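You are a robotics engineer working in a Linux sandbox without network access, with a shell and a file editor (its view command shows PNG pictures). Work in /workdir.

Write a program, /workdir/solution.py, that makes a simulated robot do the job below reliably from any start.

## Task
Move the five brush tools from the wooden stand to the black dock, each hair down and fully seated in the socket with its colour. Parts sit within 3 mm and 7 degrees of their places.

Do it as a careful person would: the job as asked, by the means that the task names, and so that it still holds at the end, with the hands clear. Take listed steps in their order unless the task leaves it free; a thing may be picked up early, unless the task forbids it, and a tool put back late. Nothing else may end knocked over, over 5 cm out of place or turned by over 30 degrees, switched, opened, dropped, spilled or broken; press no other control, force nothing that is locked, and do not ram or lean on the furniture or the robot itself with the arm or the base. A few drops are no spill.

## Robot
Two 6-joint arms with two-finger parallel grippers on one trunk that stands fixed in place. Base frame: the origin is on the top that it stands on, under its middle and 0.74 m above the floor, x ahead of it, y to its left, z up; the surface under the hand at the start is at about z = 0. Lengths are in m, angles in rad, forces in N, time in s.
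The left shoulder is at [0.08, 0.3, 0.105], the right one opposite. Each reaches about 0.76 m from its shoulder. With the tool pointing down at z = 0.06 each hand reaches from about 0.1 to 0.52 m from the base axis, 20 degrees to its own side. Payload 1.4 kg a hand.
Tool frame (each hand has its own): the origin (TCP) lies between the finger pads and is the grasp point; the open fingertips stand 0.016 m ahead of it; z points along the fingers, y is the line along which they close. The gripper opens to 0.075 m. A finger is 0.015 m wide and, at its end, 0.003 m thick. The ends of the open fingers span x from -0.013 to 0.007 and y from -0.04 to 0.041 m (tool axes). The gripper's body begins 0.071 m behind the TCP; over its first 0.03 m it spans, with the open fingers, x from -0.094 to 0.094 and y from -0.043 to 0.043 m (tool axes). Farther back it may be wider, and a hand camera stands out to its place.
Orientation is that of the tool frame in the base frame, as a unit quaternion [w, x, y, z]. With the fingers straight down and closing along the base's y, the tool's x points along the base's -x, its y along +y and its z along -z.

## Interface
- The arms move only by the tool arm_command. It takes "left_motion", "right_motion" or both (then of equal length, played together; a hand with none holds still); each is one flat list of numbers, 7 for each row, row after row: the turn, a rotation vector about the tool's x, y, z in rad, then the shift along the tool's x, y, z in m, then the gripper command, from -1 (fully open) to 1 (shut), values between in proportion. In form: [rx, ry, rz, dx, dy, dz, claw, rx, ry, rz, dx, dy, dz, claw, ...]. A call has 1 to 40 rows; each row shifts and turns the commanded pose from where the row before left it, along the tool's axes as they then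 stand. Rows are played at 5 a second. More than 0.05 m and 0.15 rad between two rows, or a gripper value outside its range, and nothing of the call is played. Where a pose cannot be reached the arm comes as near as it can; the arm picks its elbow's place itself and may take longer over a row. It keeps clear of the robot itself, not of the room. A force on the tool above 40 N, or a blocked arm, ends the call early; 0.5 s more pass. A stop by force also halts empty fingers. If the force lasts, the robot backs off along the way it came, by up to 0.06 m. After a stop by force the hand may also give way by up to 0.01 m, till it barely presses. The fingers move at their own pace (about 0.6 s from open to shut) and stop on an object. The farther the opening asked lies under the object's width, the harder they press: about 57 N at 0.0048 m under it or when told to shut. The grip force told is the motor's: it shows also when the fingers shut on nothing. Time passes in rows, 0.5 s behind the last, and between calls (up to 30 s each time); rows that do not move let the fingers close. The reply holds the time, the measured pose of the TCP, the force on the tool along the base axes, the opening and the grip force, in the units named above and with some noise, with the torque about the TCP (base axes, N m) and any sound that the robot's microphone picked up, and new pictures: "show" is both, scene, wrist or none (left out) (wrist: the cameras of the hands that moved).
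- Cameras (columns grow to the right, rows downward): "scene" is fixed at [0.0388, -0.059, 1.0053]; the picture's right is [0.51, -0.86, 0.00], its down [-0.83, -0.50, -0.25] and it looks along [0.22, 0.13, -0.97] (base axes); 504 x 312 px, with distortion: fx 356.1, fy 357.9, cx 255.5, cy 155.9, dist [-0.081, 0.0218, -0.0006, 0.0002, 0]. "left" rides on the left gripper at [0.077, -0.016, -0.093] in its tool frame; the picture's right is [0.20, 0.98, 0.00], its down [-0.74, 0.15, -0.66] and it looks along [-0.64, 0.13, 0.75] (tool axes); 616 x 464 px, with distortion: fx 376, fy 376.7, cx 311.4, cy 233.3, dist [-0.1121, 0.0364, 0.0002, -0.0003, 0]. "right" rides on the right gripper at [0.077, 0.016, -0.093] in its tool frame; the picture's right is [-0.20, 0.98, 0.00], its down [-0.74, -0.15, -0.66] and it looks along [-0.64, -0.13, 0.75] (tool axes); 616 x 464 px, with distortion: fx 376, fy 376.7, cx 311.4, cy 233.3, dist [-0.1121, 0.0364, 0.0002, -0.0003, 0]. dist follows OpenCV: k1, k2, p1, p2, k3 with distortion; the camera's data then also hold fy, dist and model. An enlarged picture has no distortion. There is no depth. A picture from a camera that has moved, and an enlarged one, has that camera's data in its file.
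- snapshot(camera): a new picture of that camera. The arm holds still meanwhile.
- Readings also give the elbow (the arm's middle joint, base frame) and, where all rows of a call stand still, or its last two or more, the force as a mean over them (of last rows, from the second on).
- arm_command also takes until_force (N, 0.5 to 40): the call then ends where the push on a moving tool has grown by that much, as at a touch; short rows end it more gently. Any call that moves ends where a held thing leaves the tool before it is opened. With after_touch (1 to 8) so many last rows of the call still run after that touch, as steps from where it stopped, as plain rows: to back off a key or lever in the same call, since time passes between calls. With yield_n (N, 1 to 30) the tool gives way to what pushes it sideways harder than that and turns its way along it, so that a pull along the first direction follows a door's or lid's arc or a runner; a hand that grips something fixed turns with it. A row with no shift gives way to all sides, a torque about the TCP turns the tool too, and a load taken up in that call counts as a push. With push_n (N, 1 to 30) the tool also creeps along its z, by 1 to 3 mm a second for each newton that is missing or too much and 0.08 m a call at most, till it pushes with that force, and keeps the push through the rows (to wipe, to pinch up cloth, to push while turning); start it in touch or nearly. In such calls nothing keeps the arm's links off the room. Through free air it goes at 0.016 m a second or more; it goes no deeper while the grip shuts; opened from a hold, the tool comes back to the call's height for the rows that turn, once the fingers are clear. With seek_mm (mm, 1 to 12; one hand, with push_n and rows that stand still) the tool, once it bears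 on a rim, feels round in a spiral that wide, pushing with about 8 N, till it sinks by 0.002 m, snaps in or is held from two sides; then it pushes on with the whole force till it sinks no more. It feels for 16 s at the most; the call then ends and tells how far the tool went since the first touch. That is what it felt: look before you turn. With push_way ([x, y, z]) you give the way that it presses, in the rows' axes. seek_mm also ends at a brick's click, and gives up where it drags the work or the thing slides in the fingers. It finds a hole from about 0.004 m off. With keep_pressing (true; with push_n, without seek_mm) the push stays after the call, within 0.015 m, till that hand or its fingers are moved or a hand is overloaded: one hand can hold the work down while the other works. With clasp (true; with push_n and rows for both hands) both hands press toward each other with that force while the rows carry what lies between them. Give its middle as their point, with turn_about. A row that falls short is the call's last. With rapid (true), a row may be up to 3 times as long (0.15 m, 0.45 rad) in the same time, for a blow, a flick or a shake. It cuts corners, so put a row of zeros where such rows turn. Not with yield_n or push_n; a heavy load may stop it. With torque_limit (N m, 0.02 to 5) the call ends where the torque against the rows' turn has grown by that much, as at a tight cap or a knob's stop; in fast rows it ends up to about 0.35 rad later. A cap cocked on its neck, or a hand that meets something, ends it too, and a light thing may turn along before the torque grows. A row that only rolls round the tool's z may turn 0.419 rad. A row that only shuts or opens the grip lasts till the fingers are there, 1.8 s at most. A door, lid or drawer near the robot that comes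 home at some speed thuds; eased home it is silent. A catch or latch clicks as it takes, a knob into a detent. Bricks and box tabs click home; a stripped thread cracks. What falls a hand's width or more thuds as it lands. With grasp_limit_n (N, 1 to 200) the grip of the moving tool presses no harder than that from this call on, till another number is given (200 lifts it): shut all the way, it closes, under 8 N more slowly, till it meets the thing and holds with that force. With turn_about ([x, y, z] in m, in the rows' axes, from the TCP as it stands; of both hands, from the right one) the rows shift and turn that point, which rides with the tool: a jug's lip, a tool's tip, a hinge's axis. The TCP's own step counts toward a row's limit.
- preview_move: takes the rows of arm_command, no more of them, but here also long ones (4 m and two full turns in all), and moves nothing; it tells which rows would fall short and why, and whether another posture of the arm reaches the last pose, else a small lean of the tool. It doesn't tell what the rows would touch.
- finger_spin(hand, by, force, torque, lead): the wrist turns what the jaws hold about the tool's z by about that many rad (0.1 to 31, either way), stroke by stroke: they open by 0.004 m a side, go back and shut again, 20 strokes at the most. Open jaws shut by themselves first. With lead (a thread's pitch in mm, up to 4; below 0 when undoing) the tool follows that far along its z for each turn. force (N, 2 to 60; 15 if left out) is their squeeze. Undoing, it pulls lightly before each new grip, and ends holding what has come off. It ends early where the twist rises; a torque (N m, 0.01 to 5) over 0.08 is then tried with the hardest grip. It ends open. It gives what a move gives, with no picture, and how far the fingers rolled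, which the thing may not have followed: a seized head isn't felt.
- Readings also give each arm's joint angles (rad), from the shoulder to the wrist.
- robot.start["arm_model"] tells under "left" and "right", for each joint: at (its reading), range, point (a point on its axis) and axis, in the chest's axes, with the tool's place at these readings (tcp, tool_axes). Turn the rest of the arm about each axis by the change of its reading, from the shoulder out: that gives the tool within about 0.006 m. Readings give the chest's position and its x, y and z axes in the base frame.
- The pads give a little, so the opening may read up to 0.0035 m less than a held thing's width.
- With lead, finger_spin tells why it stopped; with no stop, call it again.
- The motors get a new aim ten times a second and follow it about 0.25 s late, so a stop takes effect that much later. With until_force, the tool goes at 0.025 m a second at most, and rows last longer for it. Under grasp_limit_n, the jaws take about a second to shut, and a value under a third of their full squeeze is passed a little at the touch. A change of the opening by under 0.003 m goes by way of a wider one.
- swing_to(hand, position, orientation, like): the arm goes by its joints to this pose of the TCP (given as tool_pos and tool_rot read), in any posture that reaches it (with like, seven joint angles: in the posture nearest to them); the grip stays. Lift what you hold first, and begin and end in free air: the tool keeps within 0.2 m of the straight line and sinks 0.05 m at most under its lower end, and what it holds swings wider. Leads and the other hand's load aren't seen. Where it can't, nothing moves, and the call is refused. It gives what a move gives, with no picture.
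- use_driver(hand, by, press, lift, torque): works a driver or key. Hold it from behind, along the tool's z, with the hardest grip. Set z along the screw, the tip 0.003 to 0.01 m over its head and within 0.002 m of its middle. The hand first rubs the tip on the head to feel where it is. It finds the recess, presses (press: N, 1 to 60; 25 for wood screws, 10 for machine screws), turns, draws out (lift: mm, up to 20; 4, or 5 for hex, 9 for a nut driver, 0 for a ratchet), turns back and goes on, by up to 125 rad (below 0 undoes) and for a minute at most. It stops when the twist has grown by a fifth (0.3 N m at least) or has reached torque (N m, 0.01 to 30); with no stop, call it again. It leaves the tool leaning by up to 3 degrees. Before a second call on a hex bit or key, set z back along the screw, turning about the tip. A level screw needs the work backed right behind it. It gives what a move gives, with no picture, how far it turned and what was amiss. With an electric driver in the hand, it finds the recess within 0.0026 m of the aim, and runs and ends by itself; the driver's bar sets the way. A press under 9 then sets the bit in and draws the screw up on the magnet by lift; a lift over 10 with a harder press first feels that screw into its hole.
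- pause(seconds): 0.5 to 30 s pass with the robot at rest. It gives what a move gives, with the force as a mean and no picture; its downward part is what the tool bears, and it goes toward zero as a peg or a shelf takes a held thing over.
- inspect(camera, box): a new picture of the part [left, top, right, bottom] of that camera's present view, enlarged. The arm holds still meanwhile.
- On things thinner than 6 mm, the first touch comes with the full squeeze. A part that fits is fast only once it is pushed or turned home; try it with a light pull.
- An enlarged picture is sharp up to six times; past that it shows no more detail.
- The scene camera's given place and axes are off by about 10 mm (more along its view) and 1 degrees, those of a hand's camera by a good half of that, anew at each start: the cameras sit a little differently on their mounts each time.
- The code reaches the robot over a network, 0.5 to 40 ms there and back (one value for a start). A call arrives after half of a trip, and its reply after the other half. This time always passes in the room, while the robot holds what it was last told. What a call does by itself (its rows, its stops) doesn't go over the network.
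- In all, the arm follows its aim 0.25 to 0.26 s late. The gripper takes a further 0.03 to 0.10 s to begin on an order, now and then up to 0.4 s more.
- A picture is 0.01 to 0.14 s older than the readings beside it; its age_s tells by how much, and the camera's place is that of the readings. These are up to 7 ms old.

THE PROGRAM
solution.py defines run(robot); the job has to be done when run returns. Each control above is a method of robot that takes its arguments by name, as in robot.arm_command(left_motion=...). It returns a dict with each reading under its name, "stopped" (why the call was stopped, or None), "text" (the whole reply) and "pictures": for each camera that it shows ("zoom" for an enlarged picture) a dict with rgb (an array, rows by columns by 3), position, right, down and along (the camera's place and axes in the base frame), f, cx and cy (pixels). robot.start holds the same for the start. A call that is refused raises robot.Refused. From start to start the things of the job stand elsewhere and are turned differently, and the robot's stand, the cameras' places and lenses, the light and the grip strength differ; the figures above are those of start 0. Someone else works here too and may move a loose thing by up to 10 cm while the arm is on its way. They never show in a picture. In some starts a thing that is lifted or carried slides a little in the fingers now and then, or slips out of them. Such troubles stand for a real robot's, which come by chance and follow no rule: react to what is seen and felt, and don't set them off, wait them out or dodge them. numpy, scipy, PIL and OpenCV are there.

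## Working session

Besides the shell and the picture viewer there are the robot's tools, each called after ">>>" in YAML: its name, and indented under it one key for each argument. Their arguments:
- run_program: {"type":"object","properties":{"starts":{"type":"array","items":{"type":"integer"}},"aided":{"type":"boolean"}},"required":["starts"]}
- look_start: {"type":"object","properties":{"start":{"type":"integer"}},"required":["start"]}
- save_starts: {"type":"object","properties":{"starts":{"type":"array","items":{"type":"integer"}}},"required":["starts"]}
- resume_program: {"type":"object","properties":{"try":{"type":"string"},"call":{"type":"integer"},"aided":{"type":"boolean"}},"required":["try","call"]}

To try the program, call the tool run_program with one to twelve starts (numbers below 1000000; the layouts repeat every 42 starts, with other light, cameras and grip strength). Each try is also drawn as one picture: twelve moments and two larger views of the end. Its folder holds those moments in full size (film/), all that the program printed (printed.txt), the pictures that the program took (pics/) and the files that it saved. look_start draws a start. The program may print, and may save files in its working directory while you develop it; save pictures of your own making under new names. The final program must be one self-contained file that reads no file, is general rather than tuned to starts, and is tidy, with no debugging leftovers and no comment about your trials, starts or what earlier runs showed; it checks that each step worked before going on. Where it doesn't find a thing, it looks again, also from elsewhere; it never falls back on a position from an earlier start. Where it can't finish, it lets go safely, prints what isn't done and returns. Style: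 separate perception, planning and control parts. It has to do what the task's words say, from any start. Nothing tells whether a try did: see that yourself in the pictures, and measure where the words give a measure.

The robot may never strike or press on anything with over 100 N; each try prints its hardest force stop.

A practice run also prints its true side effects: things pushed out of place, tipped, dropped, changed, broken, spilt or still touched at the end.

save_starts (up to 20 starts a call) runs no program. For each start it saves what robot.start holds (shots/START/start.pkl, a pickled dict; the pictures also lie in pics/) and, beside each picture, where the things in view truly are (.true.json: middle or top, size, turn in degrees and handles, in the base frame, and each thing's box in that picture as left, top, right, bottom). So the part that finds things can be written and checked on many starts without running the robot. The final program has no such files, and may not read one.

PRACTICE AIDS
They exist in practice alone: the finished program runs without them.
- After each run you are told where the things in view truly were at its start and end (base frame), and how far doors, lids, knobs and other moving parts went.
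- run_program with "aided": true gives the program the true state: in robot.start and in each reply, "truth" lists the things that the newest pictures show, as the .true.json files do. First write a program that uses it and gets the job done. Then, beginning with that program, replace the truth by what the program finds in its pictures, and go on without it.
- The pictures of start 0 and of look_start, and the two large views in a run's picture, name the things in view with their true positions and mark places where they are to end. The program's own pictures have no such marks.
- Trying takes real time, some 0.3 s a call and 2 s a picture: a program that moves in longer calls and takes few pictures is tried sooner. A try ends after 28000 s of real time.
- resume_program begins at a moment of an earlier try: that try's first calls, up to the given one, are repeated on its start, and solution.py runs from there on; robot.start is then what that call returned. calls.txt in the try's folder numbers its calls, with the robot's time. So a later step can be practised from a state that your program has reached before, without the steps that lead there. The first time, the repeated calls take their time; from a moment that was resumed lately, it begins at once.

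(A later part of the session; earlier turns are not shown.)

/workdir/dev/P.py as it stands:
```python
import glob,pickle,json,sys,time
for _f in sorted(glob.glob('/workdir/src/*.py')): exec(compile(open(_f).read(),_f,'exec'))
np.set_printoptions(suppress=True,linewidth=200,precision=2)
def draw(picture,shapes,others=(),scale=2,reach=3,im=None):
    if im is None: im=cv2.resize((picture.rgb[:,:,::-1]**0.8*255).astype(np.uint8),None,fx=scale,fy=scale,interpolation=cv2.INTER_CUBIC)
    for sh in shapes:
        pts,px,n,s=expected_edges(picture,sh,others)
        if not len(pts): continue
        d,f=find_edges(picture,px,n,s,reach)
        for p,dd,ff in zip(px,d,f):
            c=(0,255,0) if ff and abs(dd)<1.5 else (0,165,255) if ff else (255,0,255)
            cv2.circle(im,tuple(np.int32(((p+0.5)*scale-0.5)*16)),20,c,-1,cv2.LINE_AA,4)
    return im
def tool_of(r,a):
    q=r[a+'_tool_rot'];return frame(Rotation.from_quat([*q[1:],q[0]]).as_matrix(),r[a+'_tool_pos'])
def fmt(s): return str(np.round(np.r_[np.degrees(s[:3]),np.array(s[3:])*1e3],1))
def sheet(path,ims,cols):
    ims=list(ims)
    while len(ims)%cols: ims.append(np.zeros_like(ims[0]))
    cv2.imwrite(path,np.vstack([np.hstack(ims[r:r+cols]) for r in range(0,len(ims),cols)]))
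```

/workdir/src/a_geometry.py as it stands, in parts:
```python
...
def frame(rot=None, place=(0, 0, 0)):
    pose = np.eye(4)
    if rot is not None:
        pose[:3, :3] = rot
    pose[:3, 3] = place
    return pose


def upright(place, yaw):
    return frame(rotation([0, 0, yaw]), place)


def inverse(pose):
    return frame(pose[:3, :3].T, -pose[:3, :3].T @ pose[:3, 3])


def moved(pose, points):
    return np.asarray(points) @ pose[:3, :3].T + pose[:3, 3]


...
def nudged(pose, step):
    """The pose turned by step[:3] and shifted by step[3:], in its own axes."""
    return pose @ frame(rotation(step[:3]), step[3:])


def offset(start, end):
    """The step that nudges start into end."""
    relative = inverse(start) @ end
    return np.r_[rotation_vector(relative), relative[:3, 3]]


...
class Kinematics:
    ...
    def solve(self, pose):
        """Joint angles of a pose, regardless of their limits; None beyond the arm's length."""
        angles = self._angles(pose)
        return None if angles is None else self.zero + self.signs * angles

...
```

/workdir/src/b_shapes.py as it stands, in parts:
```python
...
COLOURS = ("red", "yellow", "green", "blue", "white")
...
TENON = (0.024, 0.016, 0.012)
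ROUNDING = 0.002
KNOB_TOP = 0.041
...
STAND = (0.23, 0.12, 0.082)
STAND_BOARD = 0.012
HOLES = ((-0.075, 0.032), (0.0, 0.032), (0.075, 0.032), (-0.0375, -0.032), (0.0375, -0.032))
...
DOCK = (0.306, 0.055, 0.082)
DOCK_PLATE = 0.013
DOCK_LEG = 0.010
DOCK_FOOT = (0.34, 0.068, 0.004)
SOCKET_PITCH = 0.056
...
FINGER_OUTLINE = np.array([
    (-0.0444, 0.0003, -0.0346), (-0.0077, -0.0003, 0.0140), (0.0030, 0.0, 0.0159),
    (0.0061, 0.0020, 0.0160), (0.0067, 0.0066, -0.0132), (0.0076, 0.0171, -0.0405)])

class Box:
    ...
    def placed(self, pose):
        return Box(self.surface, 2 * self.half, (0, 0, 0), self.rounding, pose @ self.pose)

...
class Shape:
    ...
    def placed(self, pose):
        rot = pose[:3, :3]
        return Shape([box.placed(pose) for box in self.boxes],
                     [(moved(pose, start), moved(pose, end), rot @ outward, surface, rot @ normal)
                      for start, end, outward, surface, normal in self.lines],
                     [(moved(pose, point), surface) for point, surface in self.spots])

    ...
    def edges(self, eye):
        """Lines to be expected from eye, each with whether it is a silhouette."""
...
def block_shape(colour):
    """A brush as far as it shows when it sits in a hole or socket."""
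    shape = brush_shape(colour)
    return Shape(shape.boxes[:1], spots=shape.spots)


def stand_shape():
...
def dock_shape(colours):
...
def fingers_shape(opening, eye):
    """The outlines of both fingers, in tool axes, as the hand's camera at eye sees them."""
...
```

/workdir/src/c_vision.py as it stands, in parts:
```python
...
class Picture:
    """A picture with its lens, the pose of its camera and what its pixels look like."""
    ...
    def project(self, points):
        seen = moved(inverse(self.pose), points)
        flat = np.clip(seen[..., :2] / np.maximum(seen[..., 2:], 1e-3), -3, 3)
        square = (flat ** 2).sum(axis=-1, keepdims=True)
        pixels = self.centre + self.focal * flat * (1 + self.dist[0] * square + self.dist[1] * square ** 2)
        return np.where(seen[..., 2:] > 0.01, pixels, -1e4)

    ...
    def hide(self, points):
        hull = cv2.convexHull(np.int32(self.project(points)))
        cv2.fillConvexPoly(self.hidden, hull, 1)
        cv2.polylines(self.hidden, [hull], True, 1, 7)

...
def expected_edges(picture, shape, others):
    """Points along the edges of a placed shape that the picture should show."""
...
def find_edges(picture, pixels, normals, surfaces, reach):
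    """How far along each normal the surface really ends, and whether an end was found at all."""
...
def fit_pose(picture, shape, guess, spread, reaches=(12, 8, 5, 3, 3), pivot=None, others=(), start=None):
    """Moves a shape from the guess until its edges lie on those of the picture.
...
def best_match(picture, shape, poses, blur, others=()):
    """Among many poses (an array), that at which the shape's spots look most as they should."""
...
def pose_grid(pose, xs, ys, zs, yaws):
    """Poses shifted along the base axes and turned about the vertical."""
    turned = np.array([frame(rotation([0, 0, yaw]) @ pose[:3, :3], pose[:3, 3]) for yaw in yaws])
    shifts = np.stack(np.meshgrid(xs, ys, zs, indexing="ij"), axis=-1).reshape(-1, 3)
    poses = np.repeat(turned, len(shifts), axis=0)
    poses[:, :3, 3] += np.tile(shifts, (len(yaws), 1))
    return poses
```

>>> run_program:
  starts: [14,2,44]
  aided: true

```text
start 14: the program ran to its end; ended at 94 s after 48 calls; force stops 0; side effects: none; picture: runs/008_start14/film.png
truly, at the start (base frame, m): yellow brush tool middle [0.363, 0.249, 0.071], turned -77.0 degrees; blue brush tool middle [0.261, 0.169, 0.071], turned -162.0 degrees; red brush tool middle [0.335, 0.18, 0.071], turned -32.0 degrees; white brush tool middle [0.289, 0.238, 0.071], turned -132.0 degrees; green brush tool middle [0.307, 0.11, 0.071], turned -52.0 degrees; drying stand middle [0.305, 0.192, 0.041], turned -112.0 degrees; leaflet middle [0.573, -0.062, 0.133], turned -80.0 degrees
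truly, at the end (base frame, m): yellow brush tool middle [0.363, 0.249, 0.071], turned -77.0 degrees; blue brush tool middle [0.261, 0.169, 0.071], turned -162.0 degrees; red brush tool middle [0.335, 0.18, 0.071], turned -32.0 degrees; white brush tool middle [0.289, 0.238, 0.071], turned -132.0 degrees; green brush tool middle [0.307, 0.11, 0.071], turned -52.0 degrees; drying stand middle [0.305, 0.192, 0.041], turned -112.0 degrees
one
stand left t 30.9 err [ 0.   0.4  0.  -0.6 -0.3 -0.4] [0.4, -0.4, -0.1] 0.0749 None
stand left t 33.8 err [ 0.3  0.   0.3 -1.3 -0.2  0.1] [-0.8, 0.2, 0.1] 0.0749 None
dock left t 36.0 err [ 0.1  0.  -0.  -1.9  1.1 -0.9] [-0.2, 0.1, -0.9] 0.0749 None
dock left t 38.5 err [-0.2  0.1  0.  -0.3  0.5  0.4] [-1.3, 0.0, -0.7] 0.0749 None
dock left t 39.8 err [-0.1  0.2 -0.3 -0.4 -0.   0.3] [1.4, -0.9, 0.0] 0.0749 None
dock left t 41.3 err [ 0.4 -0.1  0.4 -0.1 -0.3 -0.4] [-0.1, -1.0, 0.3] 0.0749 None
dock left t 42.7 err [ 0.4  0.   0.4 -0.5  0.6 -0.1] [-1.3, 0.4, -0.7] 0.0749 None
dock left t 44.2 err [-0.  -0.4  0.3 -0.6 -0.8 -0.4] [0.5, 0.8, -0.5] 0.0749 None
 left t 48.3 err [-0.2  0.1 -0.1  0.4  1.2  0.8] [0.5, 0.4, 0.2] 0.0749 None
dock right t 51.3 err [-0.1 -0.1  0.1 -1.  -0.4  0.5] [0.8, -1.0, 0.6] 0.0749 None
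dock right t 53.0 err [ 0.1 -0.3 -0.   0.8  0.2  0.1] [-0.4, -1.0, 0.4] 0.0749 None
dock right t 55.5 err [ 0.   0.  -0.1 -0.4 -0.4 -0.4] [-1.3, 0.0, -0.7] 0.0749 None
dock right t 57.5 err [ 0.   0.  -0.2 -0.3  0.2 -0.3] [-0.5, -0.9, 1.1] 0.0749 None
dock right t 58.8 err [-0.1 -0.2 -0.6 -0.6  0.4 -0.4] [0.3, 0.2, -0.4] 0.0749 None
dock right t 60.5 err [-0.3  0.5 -0.3 -1.9  0.6  0.4] [-0.7, -1.4, -0.4] 0.0749 None
dock right t 61.9 err [-0.3  0.1 -0.2 -0.3  0.9  0.4] [0.2, -0.2, 0.2] 0.0749 None
dock right t 63.6 err [ 0.  -0.1 -0.   0.  -0.3 -0. ] [-0.1, -0.4, -0.3] 0.0749 None
dock right t 65.7 err [ 0.2  0.4 -0.1 -1.1 -0.9 -0.1] [-0.2, 0.0, -0.7] 0.0749 None
dock right t 67.5 err [-0.3 -0.1 -0.5  0.1  0.8  0.8] [0.3, 0.1, 1.6] 0.0749 None
dock right t 68.6 err [ 0.   0.1 -0.  -1.6 -0.5 -0.5] [-0.8, -0.1, -0.4] 0.0749 None
dock right t 70.5 err [ 0.3  0.2  0.  -0.6 -0.1  0.6] [0.7, 0.3, 0.4] 0.0749 None
dock right t 73.2 err [-0.1 -0.1 -0.1 -0.9 -0.4 -0.1] [-0.1, -0.6, -0.9] 0.0749 None
dock right t 75.0 err [ 0.3  0.1  0.1 -0.3 -1.4 -0.4] [0.9, -0.7, 1.1] 0.0749 None
stand right t 77.9 err [ 0.   0.1 -0.2 -1.   0.  -1.3] [-0.6, 0.3, 1.4] 0.0749 None
stand right t 81.5 err [ 0.1  0.2  0.2 -0.7 -0.3 -0.9] [1.3, 1.2, 1.0] 0.0749 None
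stand right t 83.4 err [-0.5  0.3 -0.2 -1.3 -0.6 -0.8] [-0.1, -0.6, -0.9] 0.0749 None
stand right t 85.1 err [ 0.1 -0.2 -0.3 -2.6  0.7  0. ] [0.4, -1.8, 0.0] 0.0749 None
stand right t 86.8 err [ 0.4  0.  -0.  -0.4 -1.2 -0.5] [-0.7, 0.2, -0.5] 0.0749 None
stand right t 88.8 err [-0.1  0.1 -0.3 -0.6  0.2 -0.8] [1.0, 0.5, 1.0] 0.0749 None
 right t 93.9 err [ 0.4 -0.5  0.2 -1.1 -0.7  0.9] [0.0, -0.4, 0.5] 0.0749 None

start 2: the program ran to its end; ended at 95 s after 48 calls; force stops 0; side effects: none; picture: runs/008_start2/film.png
truly, at the start (base frame, m): yellow brush tool middle [0.419, 0.221, 0.071], turned -75.0 degrees; blue brush tool middle [0.321, 0.137, 0.071], turned -160.0 degrees; red brush tool middle [0.394, 0.151, 0.071], turned -30.0 degrees; white brush tool middle [0.347, 0.208, 0.071], turned -130.0 degrees; green brush tool middle [0.369, 0.08, 0.071], turned -50.0 degrees; drying stand middle [0.364, 0.161, 0.041], turned -110.0 degrees; leaflet middle [0.641, -0.069, 0.133], turned -85.0 degrees
truly, at the end (base frame, m): yellow brush tool middle [0.419, 0.221, 0.071], turned -75.0 degrees; blue brush tool middle [0.321, 0.137, 0.071], turned -160.0 degrees; red brush tool middle [0.394, 0.151, 0.071], turned -30.0 degrees; white brush tool middle [0.347, 0.208, 0.071], turned -130.0 degrees; green brush tool middle [0.369, 0.08, 0.071], turned -50.0 degrees; drying stand middle [0.364, 0.161, 0.041], turned -110.0 degrees
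nd left t 33.9 err [ 0.2  0.1  0.3 -1.5 -0.2 -0.9] [-0.9, 0.0, -0.3] 0.0751 None
stand left t 35.7 err [-0.1  0.1  0.1  0.2 -0.1  0.8] [-0.4, 0.1, -0.4] 0.0751 None
dock left t 37.5 err [-0.2  0.   0.1 -1.8 -0.8 -0.4] [-1.6, -0.2, 0.4] 0.0751 None
dock left t 38.8 err [-0.4 -0.   0.2 -0.3  1.   0.9] [-1.0, 0.4, -0.8] 0.0751 None
dock left t 39.9 err [-0.1  0.2 -0.3  0.2 -1.1 -0. ] [0.7, -0.3, 0.3] 0.0751 None
dock left t 42.5 err [ 0.4 -0.3  0.2 -1.2 -0.4  0.6] [0.3, -1.1, -0.8] 0.0751 None
dock left t 45.0 err [-0.2  0.  -0.1 -0.8 -0.  -0.3] [-0.1, 0.0, -0.9] 0.0751 None
dock left t 46.4 err [-0.2  0.1 -0.1  0.8 -0.5 -1.6] [0.0, 0.3, -0.1] 0.0751 None
 left t 51.0 err [ 0.2 -0.2  0.1 -0.9 -0.8 -0.7] [0.6, 1.0, 1.0] 0.0751 None
dock right t 53.7 err [ 0.3  0.1 -0.  -0.3 -1.5  1. ] [0.4, -0.1, 0.3] 0.0751 None
dock right t 55.0 err [-0.3  0.1 -0.3  1.7  0.2  0.7] [0.6, -1.2, 0.1] 0.0751 None
dock right t 56.8 err [-0.3 -0.3 -0.   1.3 -0.1 -0.1] [0.9, 0.2, -0.5] 0.0751 None
dock right t 59.3 err [ 0.2 -0.   0.  -0.4 -0.7  0.9] [0.6, 0.3, -0.3] 0.0751 None
dock right t 61.3 err [ 0.1  0.  -0.1  0.3  0.  -0.4] [-0.3, 0.1, 0.7] 0.0751 None
dock right t 62.6 err [ 0.  -0.1 -0.3 -1.  -0.2 -0.8] [0.4, -0.2, -0.1] 0.0751 None
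dock right t 64.4 err [-0.1  0.2 -0.2 -2.1 -1.9 -0.3] [-0.4, -0.5, -0.4] 0.0751 None
dock right t 65.7 err [-0.6 -0.1 -0.5  1.   0.6  0.2] [-0.1, -0.1, -0.5] 0.0751 None
dock right t 67.5 err [ 0.2 -0.4 -0.1 -0.1 -0.5  0.9] [-0.3, -0.1, -1.0] 0.0751 None
dock right t 69.6 err [ 0.4  0.1  0.2 -0.  -1.3  0.2] [0.5, -0.9, -0.9] 0.0751 None
dock right t 71.4 err [-0.2 -0.2 -0.4  0.7  0.1  0.8] [0.4, 0.5, 1.2] 0.0751 None
dock right t 72.5 err [ 0.3 -0.   0.  -0.7 -1.9  0.7] [-0.3, -0.9, 0.8] 0.0751 None
dock right t 74.5 err [ 0.2  0.6 -0.  -1.1 -0.5 -1. ] [-0.3, 0.4, 0.4] 0.0751 None
dock right t 77.2 err [-0.2 -0.2 -0.1 -0.3  0.1 -1.3] [-0.3, 0.1, -1.6] 0.0751 None
stand right t 79.8 err [ 0.3 -0.   0.2 -2.7 -1.9  0.2] [-0.2, -0.7, 0.1] 0.0751 None
stand right t 81.3 err [-0.2 -0.1 -0.2 -1.2 -0.6  0.2] [-0.5, -2.1, -0.7] 0.0751 None
stand right t 84.9 err [ 0.2  0.5  0.3 -1.3 -0.4 -1.8] [-0.2, -0.2, -0.9] 0.0751 None
stand right t 86.8 err [-0.1  0.1 -0.3 -0.8 -0.6 -0.7] [2.0, 1.6, 1.1] 0.0751 None
stand right t 88.6 err [-0.3 -0.3  0.1  2.5  0.6 -1.1] [-1.9, -2.0, -1.6] 0.0751 None
stand right t 90.3 err [ 0.4 -0.  -0.   0.6 -1.3 -1. ] [-1.4, -1.2, -1.8] 0.0751 None
 right t 95.3 err [ 0.1 -0.5  0.1  0.2 -2.1 -0.2] [0.1, 0.3, -0.3] 0.0751 None

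start 44: the program ran to its end; ended at 96 s after 48 calls; force stops 0; side effects: none; picture: runs/008_start44/film.png
truly, at the start (base frame, m): yellow brush tool middle [0.419, 0.221, 0.071], turned -75.0 degrees; blue brush tool middle [0.321, 0.137, 0.071], turned -160.0 degrees; red brush tool middle [0.394, 0.151, 0.071], turned -30.0 degrees; white brush tool middle [0.347, 0.208, 0.071], turned -130.0 degrees; green brush tool middle [0.369, 0.08, 0.071], turned -50.0 degrees; drying stand middle [0.364, 0.161, 0.041], turned -110.0 degrees; leaflet middle [0.641, -0.069, 0.133], turned -85.0 degrees
truly, at the end (base frame, m): yellow brush tool middle [0.419, 0.221, 0.071], turned -75.0 degrees; blue brush tool middle [0.321, 0.137, 0.071], turned -160.0 degrees; red brush tool middle [0.394, 0.151, 0.071], turned -30.0 degrees; white brush tool middle [0.347, 0.208, 0.071], turned -130.0 degrees; green brush tool middle [0.369, 0.08, 0.071], turned -50.0 degrees; drying stand middle [0.364, 0.161, 0.041], turned -110.0 degrees
ne
stand left t 34.1 err [ 0.2 -0.1  0.2 -0.7  0.3 -1.4] [0.2, 0.3, 0.6] 0.0751 None
stand left t 35.9 err [-0.2  0.1  0.1 -2.   1.3 -0.1] [-0.6, 0.7, -0.5] 0.0751 None
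dock left t 37.6 err [ 0.   0.2 -0.1 -0.9  1.7  0.7] [-2.0, 0.8, -0.9] 0.0751 None
dock left t 39.0 err [-0.5  0.1 -0.   1.1  1.5  1.5] [-0.4, 1.0, -0.3] 0.0751 None
dock left t 40.1 err [-0.1  0.2 -0.4  1.8 -0.6  0.1] [0.6, -0.7, 1.3] 0.0751 None
dock left t 42.7 err [ 0.2  0.   0.2 -0.8  0.7 -0.1] [0.0, -0.2, 0.5] 0.0751 None
dock left t 45.3 err [-0.1  0.1 -0.1 -0.3 -0.4  0.2] [0.2, -0.2, 0.8] 0.0751 None
dock left t 46.6 err [-0.1  0.3 -0.3  0.5  1.6 -0.9] [-0.2, -0.3, -1.0] 0.0751 None
 left t 51.2 err [-0.  -0.1 -0.1  0.7  0.4 -0.8] [-0.4, -0.8, -0.2] 0.0751 None
dock right t 54.0 err [ 0.2  0.1  0.1 -1.5  0.8  1. ] [-0.1, -0.4, 1.3] 0.0751 None
dock right t 55.3 err [-0.2  0.2 -0.2  0.9 -0.1  0.5] [-1.0, 0.5, -0.8] 0.0751 None
dock right t 57.1 err [-0.4 -0.4 -0.5  1.3  0.   1.1] [0.3, -0.4, -0.9] 0.0751 None
dock right t 59.6 err [ 0.2 -0.1  0.3 -0.4 -1.3 -0.7] [-0.2, -0.1, 0.0] 0.0751 None
dock right t 61.6 err [-0.1  0.  -0.4 -0.1 -1.   0.5] [0.4, 0.1, 0.6] 0.0751 None
dock right t 63.0 err [-0.2  0.1  0.1  1.2 -0.7  0.3] [0.8, -0.4, 0.6] 0.0751 None
dock right t 64.7 err [-0.3 -0.1 -0.3 -2.  -2.2 -1. ] [-0.1, -0.1, -0.5] 0.0751 None
dock right t 66.1 err [-0.5  0.1 -0.4 -1.4  0.7  0.3] [0.2, 0.1, 0.7] 0.0751 None
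dock right t 67.8 err [-0.  -0.1 -0.4 -1.2 -1.8 -0.4] [-0.7, -1.5, -1.0] 0.0751 None
dock right t 70.0 err [ 0.2  0.1  0.1 -0.3 -0.5 -0. ] [-0.1, 0.4, 0.5] 0.0751 None
dock right t 71.8 err [-0.3 -0.1 -0.4  0.6  0.6 -0.1] [-0.2, 0.6, 0.5] 0.0751 None
dock right t 72.9 err [ 0.5  0.1  0.1 -0.3 -1.5  0.2] [0.1, 0.2, 1.4] 0.0751 None
dock right t 74.9 err [-0.2  0.4  0.  -1.  -1.2 -0.6] [-0.6, 0.1, 0.2] 0.0751 None
dock right t 77.6 err [-0.1 -0.  -0.2  0.6 -0.1 -0.1] [0.3, -0.7, -0.9] 0.0751 None
stand right t 80.2 err [ 0.3  0.  -0.2 -0.7 -2.6 -0.6] [-1.4, -1.2, -0.6] 0.0751 None
stand right t 81.8 err [ 0.1 -0.1 -0.3  0.1 -0.5 -0.7] [0.6, -1.7, -0.9] 0.0751 None
stand right t 85.3 err [ 0.2  0.3  0.4 -0.9 -0.6 -1.6] [0.5, 0.5, -0.2] 0.0751 None
stand right t 87.3 err [-0.3  0.2 -0.2 -1.1 -0.4 -2.4] [0.5, -0.2, 1.3] 0.0751 None
stand right t 89.0 err [-0.  -0.2 -0.2  0.6 -1.2 -1.1] [-0.8, -2.3, -1.6] 0.0751 None
stand right t 90.8 err [ 0.3  0.1  0.2 -1.1 -0.5 -1.7] [0.7, 2.6, 1.7] 0.0751 None
 right t 95.8 err [ 0.2 -0.4  0.1  0.5 -0.4  0.2] [0.4, -0.4, 0.2] 0.0751 None
```

```bash
cd /workdir; python3 - <<'E'
p='src/b_shapes.py';s=open(p).read()
s=s.replace('''    (-0.0444, 0.0003, -0.0346), (-0.0077, -0.0003, 0.0140), (0.0030, 0.0, 0.0159),
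    (0.0061, 0.0020, 0.0160), (0.0067, 0.0066, -0.0132), (0.0076, 0.0171, -0.0405)])''','''    (-0.0441, 0.0003, -0.0346), (-0.0075, -0.0003, 0.0134), (0.0030, 0.0, 0.0159),
    (0.0065, 0.0019, 0.0160), (0.0072, 0.0066, -0.0134), (0.0081, 0.0169, -0.0405)])
FINGER_ROOT = np.array([(0.009, 0.0, -0.058), (0.009, 0.027, -0.058), (-0.065, 0.0, -0.062), (-0.065, 0.027, -0.062)])''')
s+='''

def finger_corners(side, opening):
    return (np.vstack([FINGER_OUTLINE, FINGER_ROOT]) + (0, opening / 2, 0)) * (1, side, 1)
'''
open(p,'w').write(s)
E
cat > src/d_finding.py <<'E'
# ---------------------------------------------------------------- perception: finding things

def locate_mount(data, mount, opening):
    """Where a hand's camera really sits on its gripper, told by the fingers in its picture."""
    picture = Picture(data, mount)
    fingers = fingers_shape(opening, picture.eye)
    across, along = np.arange(-0.012, 0.0121, 0.0015), np.arange(-0.024, 0.0241, 0.003)
    poses = mount @ pose_grid(np.eye(4), across, across, along, [0]) @ inverse(mount)
    start, _ = best_match(picture, fingers, poses, 2.0)
    fit = fit_pose(picture, fingers, np.eye(4), [0.005] * 3 + [0.005, 0.005, 0.009], (8, 5, 3, 3), mount, start=start)
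    return inverse(fit.pose) @ mount, fit.share


def hand_picture(data, tool, mount, opening):
    picture = Picture(data, tool @ mount)
    for side in (-1, 1):
        picture.hide(moved(tool, finger_corners(side, opening)))
    return picture
E
cat > dev/survey.py <<'E'
from P import *
import P
def load(run):
    L=pickle.load(open(f'/workdir/runs/{run}/log.pkl','rb'));st=L[0][2]
    tr={x['name'].split()[0]:x for x in st['truth']}
    class R: start=st
    A={a:Arm(R,a) for a in('left','right')}
    for t,a,r in L:
        if t=='park':
            m0,s0=locate_mount(st['pictures'][a],A[a].mount,0.075);m,s=locate_mount(r['pictures'][a],A[a].mount,0.075)
            print(a,fmt(offset(A[a].mount,m)),round(s,2),fmt(offset(A[a].mount,m0)),round(s0,2));A[a].mount=m if s>s0 else m0
    return L,tr,A
def stand_all():
    sh=stand_shape()
    for c,h,y in zip(['yellow','red','green','white','blue'],HOLES,[35,80,60,-20,-50]): sh=sh+block_shape(c).placed(upright([*h,0],np.radians(y)))
    return sh
if __name__=='__main__':
  for run,D in(('008_start14',(0.32,-0.186)),('008_start2',(0.337,-0.192)),('008_start44',(0.337,-0.192))):
    L,tr,A=load(run);out=[];ims=[]
    G={'stand':upright([*tr['drying']['centre'][:2],0.082],np.radians(tr['drying']['yaw'])),'dock':upright([*D,0.082],-math.pi/2)}
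    SH={'stand':stand_all(),'dock':dock_shape(COLOURS)};t0=time.time()
    for t,a,r in L:
        if t not in G or a=='scene': continue
        tool=tool_of(r,a);p=hand_picture(r['pictures'][a],tool,A[a].mount,0.075)
        o='dock' if t=='stand' else 'stand';others=SH[o].placed(G[o]).boxes
        g=np.arange(-.036,.0361,.004)
        st,sc=best_match(p,SH[t],pose_grid(G[t],g,g,np.arange(-.02,.021,.01),np.radians([-6,-3,0,3,6])),3.0,others)
        f=fit_pose(p,SH[t],G[t],[.06]*3+[.015]*3,(14,10,7,5,3,3),frame(None,tool[:3,3]),others,st)
        e=offset(frame(None,tool[:3,3]),G[t]@inverse(f.pose)@frame(None,tool[:3,3]))
        if run=='008_start14': print(t,a,'%.2f %.2f %d'%(sc,f.share,f.count),fmt(e))
        out.append((t,a,r,f.pose,f.share,f.information));ims.append(draw(p,[SH[t].placed(f.pose)],others,scale=1.2))
    print(run,time.time()-t0,np.round(sorted(o[4] for o in out),2));pickle.dump((out,G,{a:(A[a].mount,A[a].kinematics.__dict__) for a in A}),open(f'/workdir/tmp/{run}.pkl','wb'))
    if run=='008_start14': sheet('/workdir/tmp/g.png',[ims[i] for i in(0,5,15,21,24,36)],2)
E
cd dev; python3 survey.py
```

```text
left [ 0.  -0.1 -0.1 -1.9 -2.8 -3.4] 0.75 [ 0.  -0.1 -0.1 -1.9 -2.6 -3.6] 0.71
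right [ 0.  -0.  -0.1 -1.  -2.5 -6.3] 0.98 [ 0.  -0.  -0.1 -1.  -2.4 -6.3] 0.94
stand left 0.81 0.78 276 [-0.5 -3.7  0.8 -2.7 -1.1  5.8]
stand left 0.86 0.77 284 [ 0.3 -4.5  0.4  0.4 -5.   2.6]
stand left 0.83 0.83 299 [-0.4 -4.5  0.5 -1.6 -7.5  3.9]
stand left 0.86 0.81 337 [ 0.7 -3.8  0.4 -1.2 -0.7  3.3]
stand left 0.80 0.80 307 [ 0.1 -3.6  0.7 -2.2 -1.2  4.6]
stand left 0.82 0.80 334 [-0.2 -4.   0.6 -2.  -2.7  4.5]
stand left 0.84 0.87 322 [-0.5 -4.1  0.3 -0.7 -5.7  3.7]
stand left 0.73 0.77 218 [ 2.6 -0.2 -0.6 -7.   9.7 -1.3]
stand left 0.80 0.86 331 [-0.2 -4.   0.5 -1.5 -3.7  4. ]
stand left 0.85 0.82 256 [-0.8 -4.3  0.8 -3.7 -0.6  7.3]
stand left 0.78 0.75 251 [-0.1 -3.2  0.3 -1.7 -0.   2.4]
stand left 0.73 0.71 224 [ 2.3 -1.3 -0.1 -4.1  9.1  1.1]
stand left 0.75 0.79 235 [ 2.5 -0.6 -0.2 -4.7  8.4  0.8]
stand left 0.82 0.80 296 [ 0.  -4.6  0.2 -1.9 -8.3  2.5]
dock left 0.90 0.72 326 [ -2.8  -3.2   0.2 -10.   -7.6   2.9]
dock left 0.85 0.78 281 [-0.9 -2.8  0.6 -8.4 -9.9  0.3]
dock left 0.77 0.69 142 [ 0.4 -1.2  0.6 -2.2 -7.2 -0.9]
dock left 0.77 0.78 233 [-1.1 -2.6  0.7 -6.8 -8.8  2.6]
dock left 0.87 0.77 305 [ -1.7  -2.7   1.2 -10.7  -6.5   4.4]
dock left 0.75 0.82 261 [ -1.4  -3.1   0.4  -7.4 -11.1   0.8]
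dock right 0.91 0.72 405 [-0.2 -1.3 -0.6 -3.3  1.3  0.4]
dock right 0.90 0.70 356 [ 0.5 -1.9 -0.4 -3.3  1.2  2.1]
dock right 0.75 0.80 277 [-1.  -1.5 -0.6 -4.9  8.  -2.3]
dock right 0.94 0.72 388 [-0.3 -1.4 -0.9 -2.8  3.6 -0.3]
dock right 0.87 0.75 397 [-1.  -1.6 -1.  -6.2  5.9  1.2]
dock right 0.97 0.78 395 [-0.2 -1.7 -0.7 -4.7  5.   0.6]
dock right 0.94 0.74 435 [ 0.4 -1.7 -0.5 -5.9  6.3  1.4]
dock right 0.96 0.78 376 [-0.4 -1.7 -0.4 -5.   5.6  0.4]
dock right 0.93 0.77 337 [-0.5 -1.6 -1.1 -4.1  6.8  0. ]
dock right 0.94 0.72 406 [-0.1 -1.8 -0.4 -4.8  5.6  0.5]
dock right 0.95 0.69 397 [-0.5 -1.4 -0.8 -4.6  4.8  1.6]
dock right 0.93 0.76 370 [-0.9 -1.1 -1.  -5.8  4.6  1. ]
dock right 0.95 0.74 314 [-0.1 -1.7 -0.7 -4.3  5.5  1.3]
dock right 0.93 0.74 436 [ 0.3 -1.8 -0.7 -5.1  5.1  1.3]
stand right 0.78 0.85 252 [ 0.3 -1.  -0.8 -4.1  6.1  0. ]
stand right 0.67 0.78 199 [-0.4 -1.8 -1.  -1.9 -0.5 -2.4]
stand right 0.72 0.69 133 [ 0.5 -1.  -1.4 -1.4  0.1 -0.4]
stand right 0.81 0.81 245 [ 0.2 -0.9 -0.8 -4.9  5.8 -0. ]
stand right 0.77 0.65 193 [-0.  -1.7 -1.2 -2.3  3.3 -0.3]
stand right 0.80 0.78 216 [ 0.1 -0.9 -1.  -3.3  5.3  0.4]
008_start14 9.732845783233643 [0.65 0.69 0.69 0.69 0.7  0.71 0.72 0.72 0.72 0.72 0.74 0.74 0.74 0.75 0.75 0.76 0.77 0.77 0.77 0.77 0.78 0.78 0.78 0.78 0.78 0.78 0.78 0.79 0.8  0.8  0.8  0.8  0.81 0.81 0.82 0.82 0.83 0.85 0.86
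 0.87]
left [ 0.  -0.   0.  -4.3  1.1 -1.9] 0.93 [ 0.  -0.  -0.  -4.3  1.2 -2. ] 0.97
right [ 0.1 -0.   0.  -3.3 -2.6  2.9] 0.97 [ 0.1  0.   0.  -3.3 -2.6  2.9] 0.94
008_start2 10.25704550743103 [0.63 0.63 0.64 0.66 0.66 0.67 0.7  0.71 0.73 0.73 0.73 0.73 0.74 0.75 0.75 0.75 0.76 0.76 0.76 0.76 0.77 0.77 0.78 0.78 0.78 0.79 0.79 0.8  0.81 0.81 0.82 0.82 0.83 0.83 0.84 0.84 0.86 0.87 0.88
 0.92]
left [ 0.  -0.  -0.1 -3.5  3.3  1.7] 0.92 [ 0.  -0.  -0.1 -3.5  3.3  1.7] 0.93
right [ 0.   0.   0.1 -3.7  3.5 -5. ] 0.94 [ 0.   0.   0.1 -3.7  3.6 -5.3] 0.91
008_start44 10.270317554473877 [0.6  0.63 0.66 0.66 0.67 0.68 0.69 0.69 0.7  0.71 0.73 0.74 0.75 0.75 0.75 0.75 0.76 0.77 0.78 0.78 0.78 0.79 0.79 0.79 0.79 0.8  0.8  0.8  0.81 0.82 0.82 0.82 0.82 0.83 0.85 0.87 0.87 0.87 0.88
 0.9 ]
```

View /workdir/tmp/g.png

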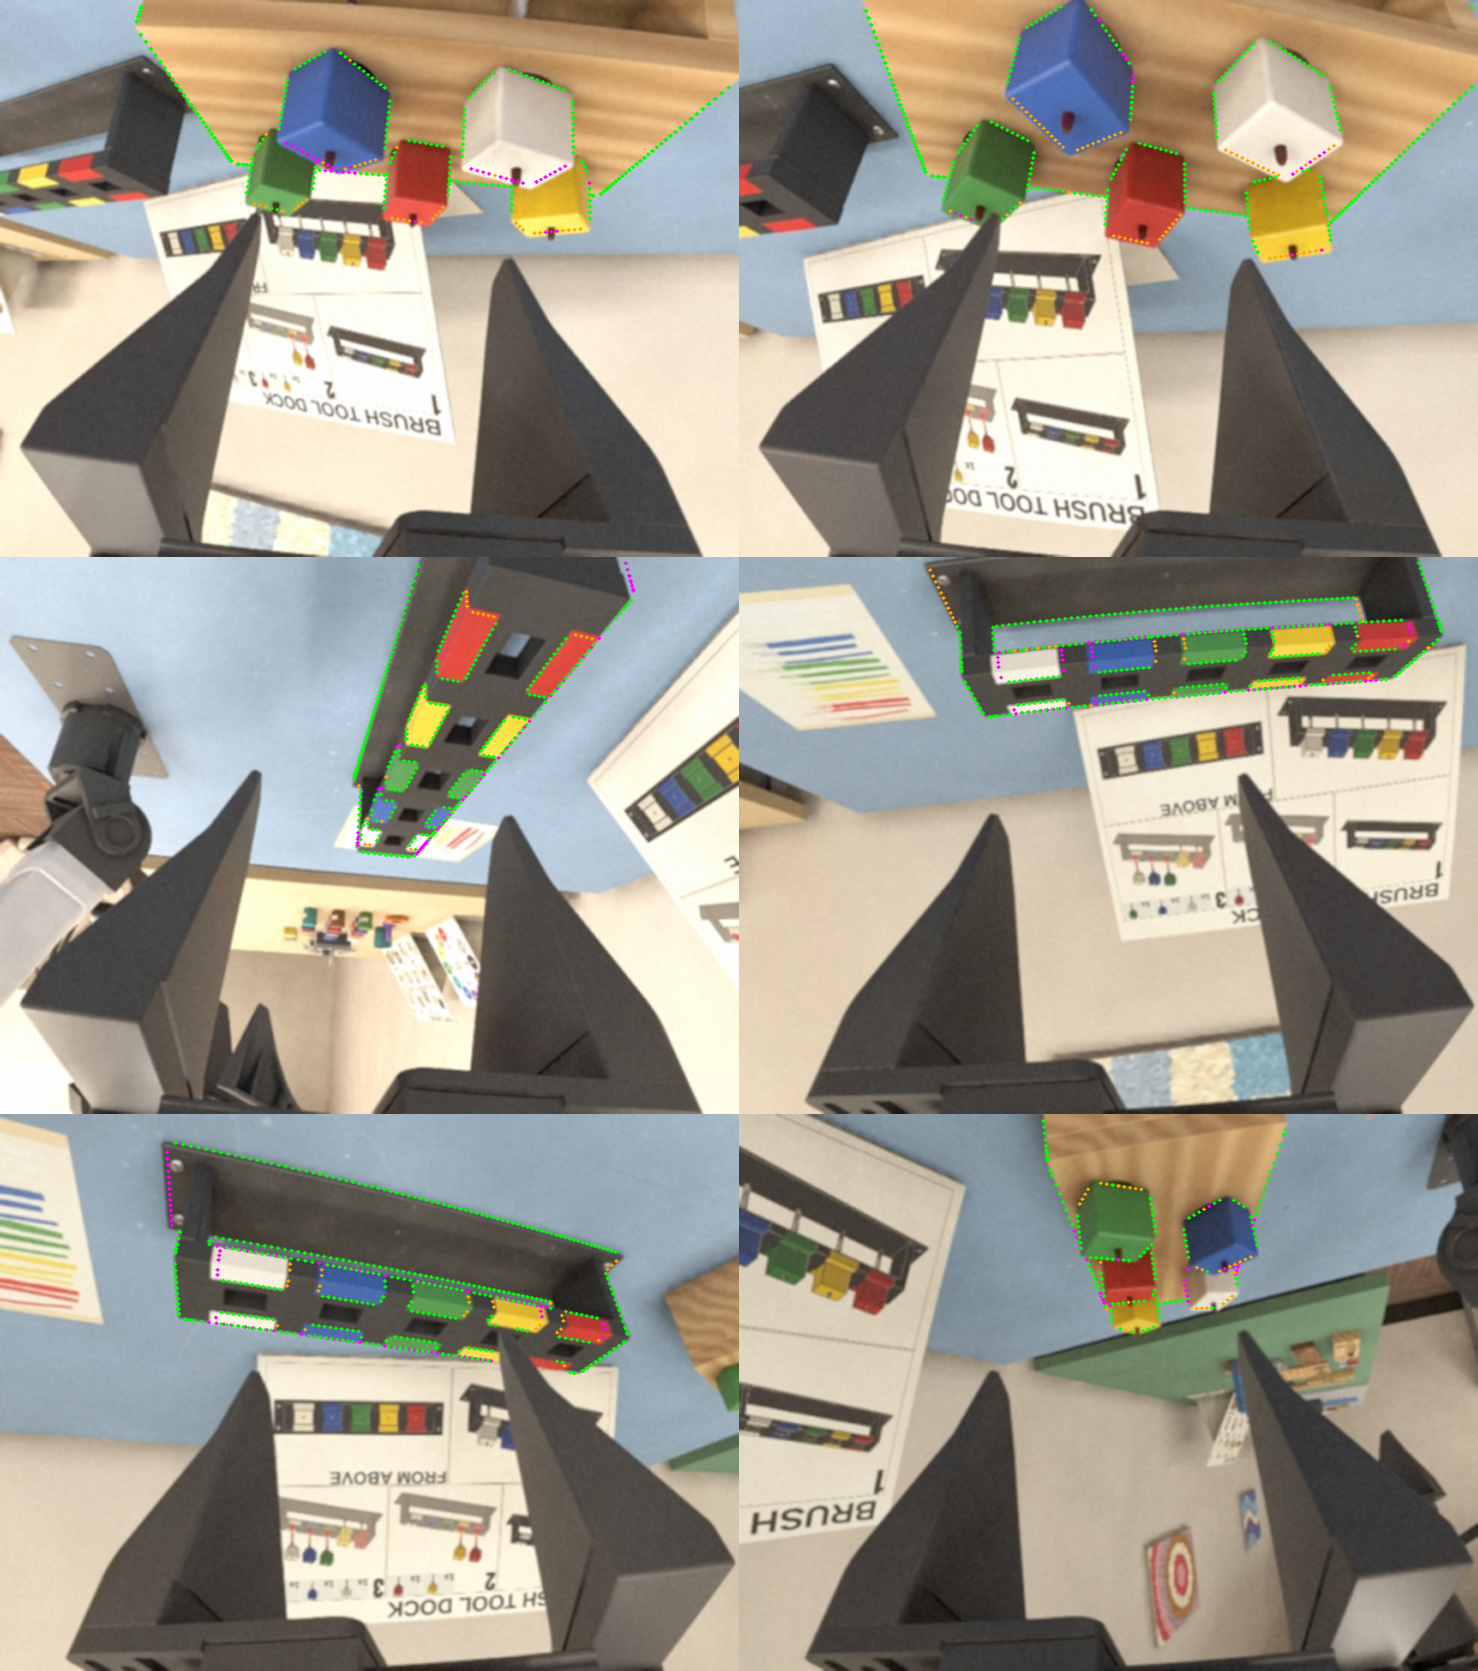

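```bash
cd /workdir; cat > dev/dimfit.py <<'E'
from P import *
import P
def setdims(names,x):
    for (n,i),v in zip(names,x):
        if i is None: setattr(P,n,float(v))
        else: t=list(getattr(P,n));t[i]=float(v);setattr(P,n,tuple(t))
def getdims(names): return np.array([getattr(P,n) if i is None else getattr(P,n)[i] for n,i in names])
def dimfit(items,names,make,iters=4,spread=[.06]*3+[.015]*3):
    """items: [picture, pose, others, key]"""
    for it in range(iters):
        x=getdims(names);H=np.eye(len(x))/0.003**2;g=np.zeros(len(x));sh=[];rs=[]
        for e in items:
            p,pose,others,key=e;setdims(names,x)
            f=fit_pose(p,make(key),pose,spread,(8,5,4) if it<2 else (4,3),others=others);e[1]=pose=f.pose;sh.append(f.share)
            S=make(key).placed(pose);pts,px,n,s=expected_edges(p,S,others);d,fo=find_edges(p,px,n,s,7 if it<2 else 3)
            L=np.array([(a,b) for a,b,*_ in S.edges(p.eye)]);v=L[:,1]-L[:,0]
            t=((pts[:,None]-L[:,0])*v).sum(2)/(v*v).sum(1);dist=np.linalg.norm(L[:,0]+np.clip(t,0,1)[...,None]*v-pts[:,None],axis=2);k=dist.argmin(1);t=t[np.arange(len(k)),k]
            J=[]
            for u in np.eye(len(x)):
                setdims(names,x+1e-6*u);L2=np.array([(a,b) for a,b,*_ in make(key).placed(pose).edges(p.eye)])
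                J.append(((p.project(L2[k,0]+t[:,None]*(L2[k,1]-L2[k,0]))-px)*n).sum(1)/1e-6)
            for u in np.eye(6): J.append(((p.project(moved(nudged(pose,1e-6*u)@inverse(pose),pts))-px)*n).sum(1)/1e-6)
            J=np.array(J).T;w=fo/(1+(d/(4 if it<2 else 0.8))**2)**2;A=J.T@(w[:,None]*J);b=J.T@(w*d);m=len(x)
            Ki=np.linalg.inv(A[m:,m:]+np.diag(np.array(spread)**-2.));H+=A[:m,:m]-A[:m,m:]@Ki@A[m:,:m];g+=b[:m]-A[:m,m:]@Ki@b[m:];rs+=list(d[fo])
        x=x+np.linalg.solve(H,g);setdims(names,x)
        print(it,'share %.2f med %.2f'%(np.mean(sh),np.median(np.abs(rs))),' '.join('%s%s=%.2f'%(n,'' if i is None else i,v*1e3) for (n,i),v in zip(names,x)))
if __name__=='__main__':
    from survey import stand_all
    I={'dock':[],'stand':[]};P.SOCKET_PITCH=0.058;P.DOCK=(0.316,0.056,0.084);P.DOCK_FOOT=(0.35,0.07,0.004);P.BLOCK=(0.036,0.028,0.034)
    SH={'stand':stand_all(),'dock':dock_shape(COLOURS)}
    for run in('008_start14','008_start2','008_start44'):
        out,G,M=pickle.load(open(f'/workdir/tmp/{run}.pkl','rb'))
        for t,a,r,pose,share,_ in out:
            o='dock' if t=='stand' else 'stand'
            I[t].append([hand_picture(r['pictures'][a],tool_of(r,a),M[a][0],0.075),pose,SH[o].placed(G[o]).boxes,0])
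    dimfit(I['dock'],[('DOCK',0),('DOCK',1),('DOCK',2),('DOCK_PLATE',None),('DOCK_LEG',None),('DOCK_FOOT',0),('DOCK_FOOT',1),('DOCK_FOOT',2),('LABEL',0),('LABEL',1)],lambda k:dock_shape(COLOURS),5)
    dimfit(I['stand'],[('BLOCK',0),('BLOCK',1),('BLOCK',2),('ROUNDING',None),('STAND',0),('STAND',1),('STAND',2),('STAND_BOARD',None)],lambda k:stand_all(),4)
E
cd dev; time python3 dimfit.py
```

```text
0 share 0.73 med 0.28 DOCK0=308.89 DOCK1=55.46 DOCK2=81.69 DOCK_PLATE=12.93 DOCK_LEG=8.66 DOCK_FOOT0=347.85 DOCK_FOOT1=69.38 DOCK_FOOT2=3.82 LABEL0=40.20 LABEL1=12.55
1 share 0.84 med 0.20 DOCK0=308.65 DOCK1=55.45 DOCK2=81.92 DOCK_PLATE=12.89 DOCK_LEG=8.49 DOCK_FOOT0=347.07 DOCK_FOOT1=69.04 DOCK_FOOT2=4.58 LABEL0=40.23 LABEL1=12.56
2 share 0.84 med 0.19 DOCK0=308.68 DOCK1=55.62 DOCK2=81.55 DOCK_PLATE=12.65 DOCK_LEG=8.43 DOCK_FOOT0=348.01 DOCK_FOOT1=69.40 DOCK_FOOT2=3.36 LABEL0=40.23 LABEL1=12.62
3 share 0.84 med 0.17 DOCK0=308.69 DOCK1=55.75 DOCK2=81.32 DOCK_PLATE=12.46 DOCK_LEG=8.39 DOCK_FOOT0=348.57 DOCK_FOOT1=69.46 DOCK_FOOT2=2.66 LABEL0=40.24 LABEL1=12.65
4 share 0.83 med 0.15 DOCK0=308.71 DOCK1=55.84 DOCK2=81.31 DOCK_PLATE=12.37 DOCK_LEG=8.37 DOCK_FOOT0=348.78 DOCK_FOOT1=69.34 DOCK_FOOT2=2.47 LABEL0=40.24 LABEL1=12.68
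0 share 0.92 med 0.21 BLOCK0=35.41 BLOCK1=27.45 BLOCK2=33.59 ROUNDING=1.19 STAND0=229.44 STAND1=119.16 STAND2=80.27 STAND_BOARD=13.86
1 share 0.92 med 0.15 BLOCK0=35.37 BLOCK1=27.41 BLOCK2=33.57 ROUNDING=1.14 STAND0=229.44 STAND1=119.13 STAND2=80.10 STAND_BOARD=15.24
2 share 0.93 med 0.14 BLOCK0=35.54 BLOCK1=27.52 BLOCK2=33.68 ROUNDING=1.42 STAND0=229.55 STAND1=119.22 STAND2=79.96 STAND_BOARD=16.03
3 share 0.93 med 0.13 BLOCK0=35.60 BLOCK1=27.56 BLOCK2=33.71 ROUNDING=1.51 STAND0=229.58 STAND1=119.24 STAND2=79.93 STAND_BOARD=16.37
real	0m46.588s
user	0m44.771s
sys	0m1.358s
```

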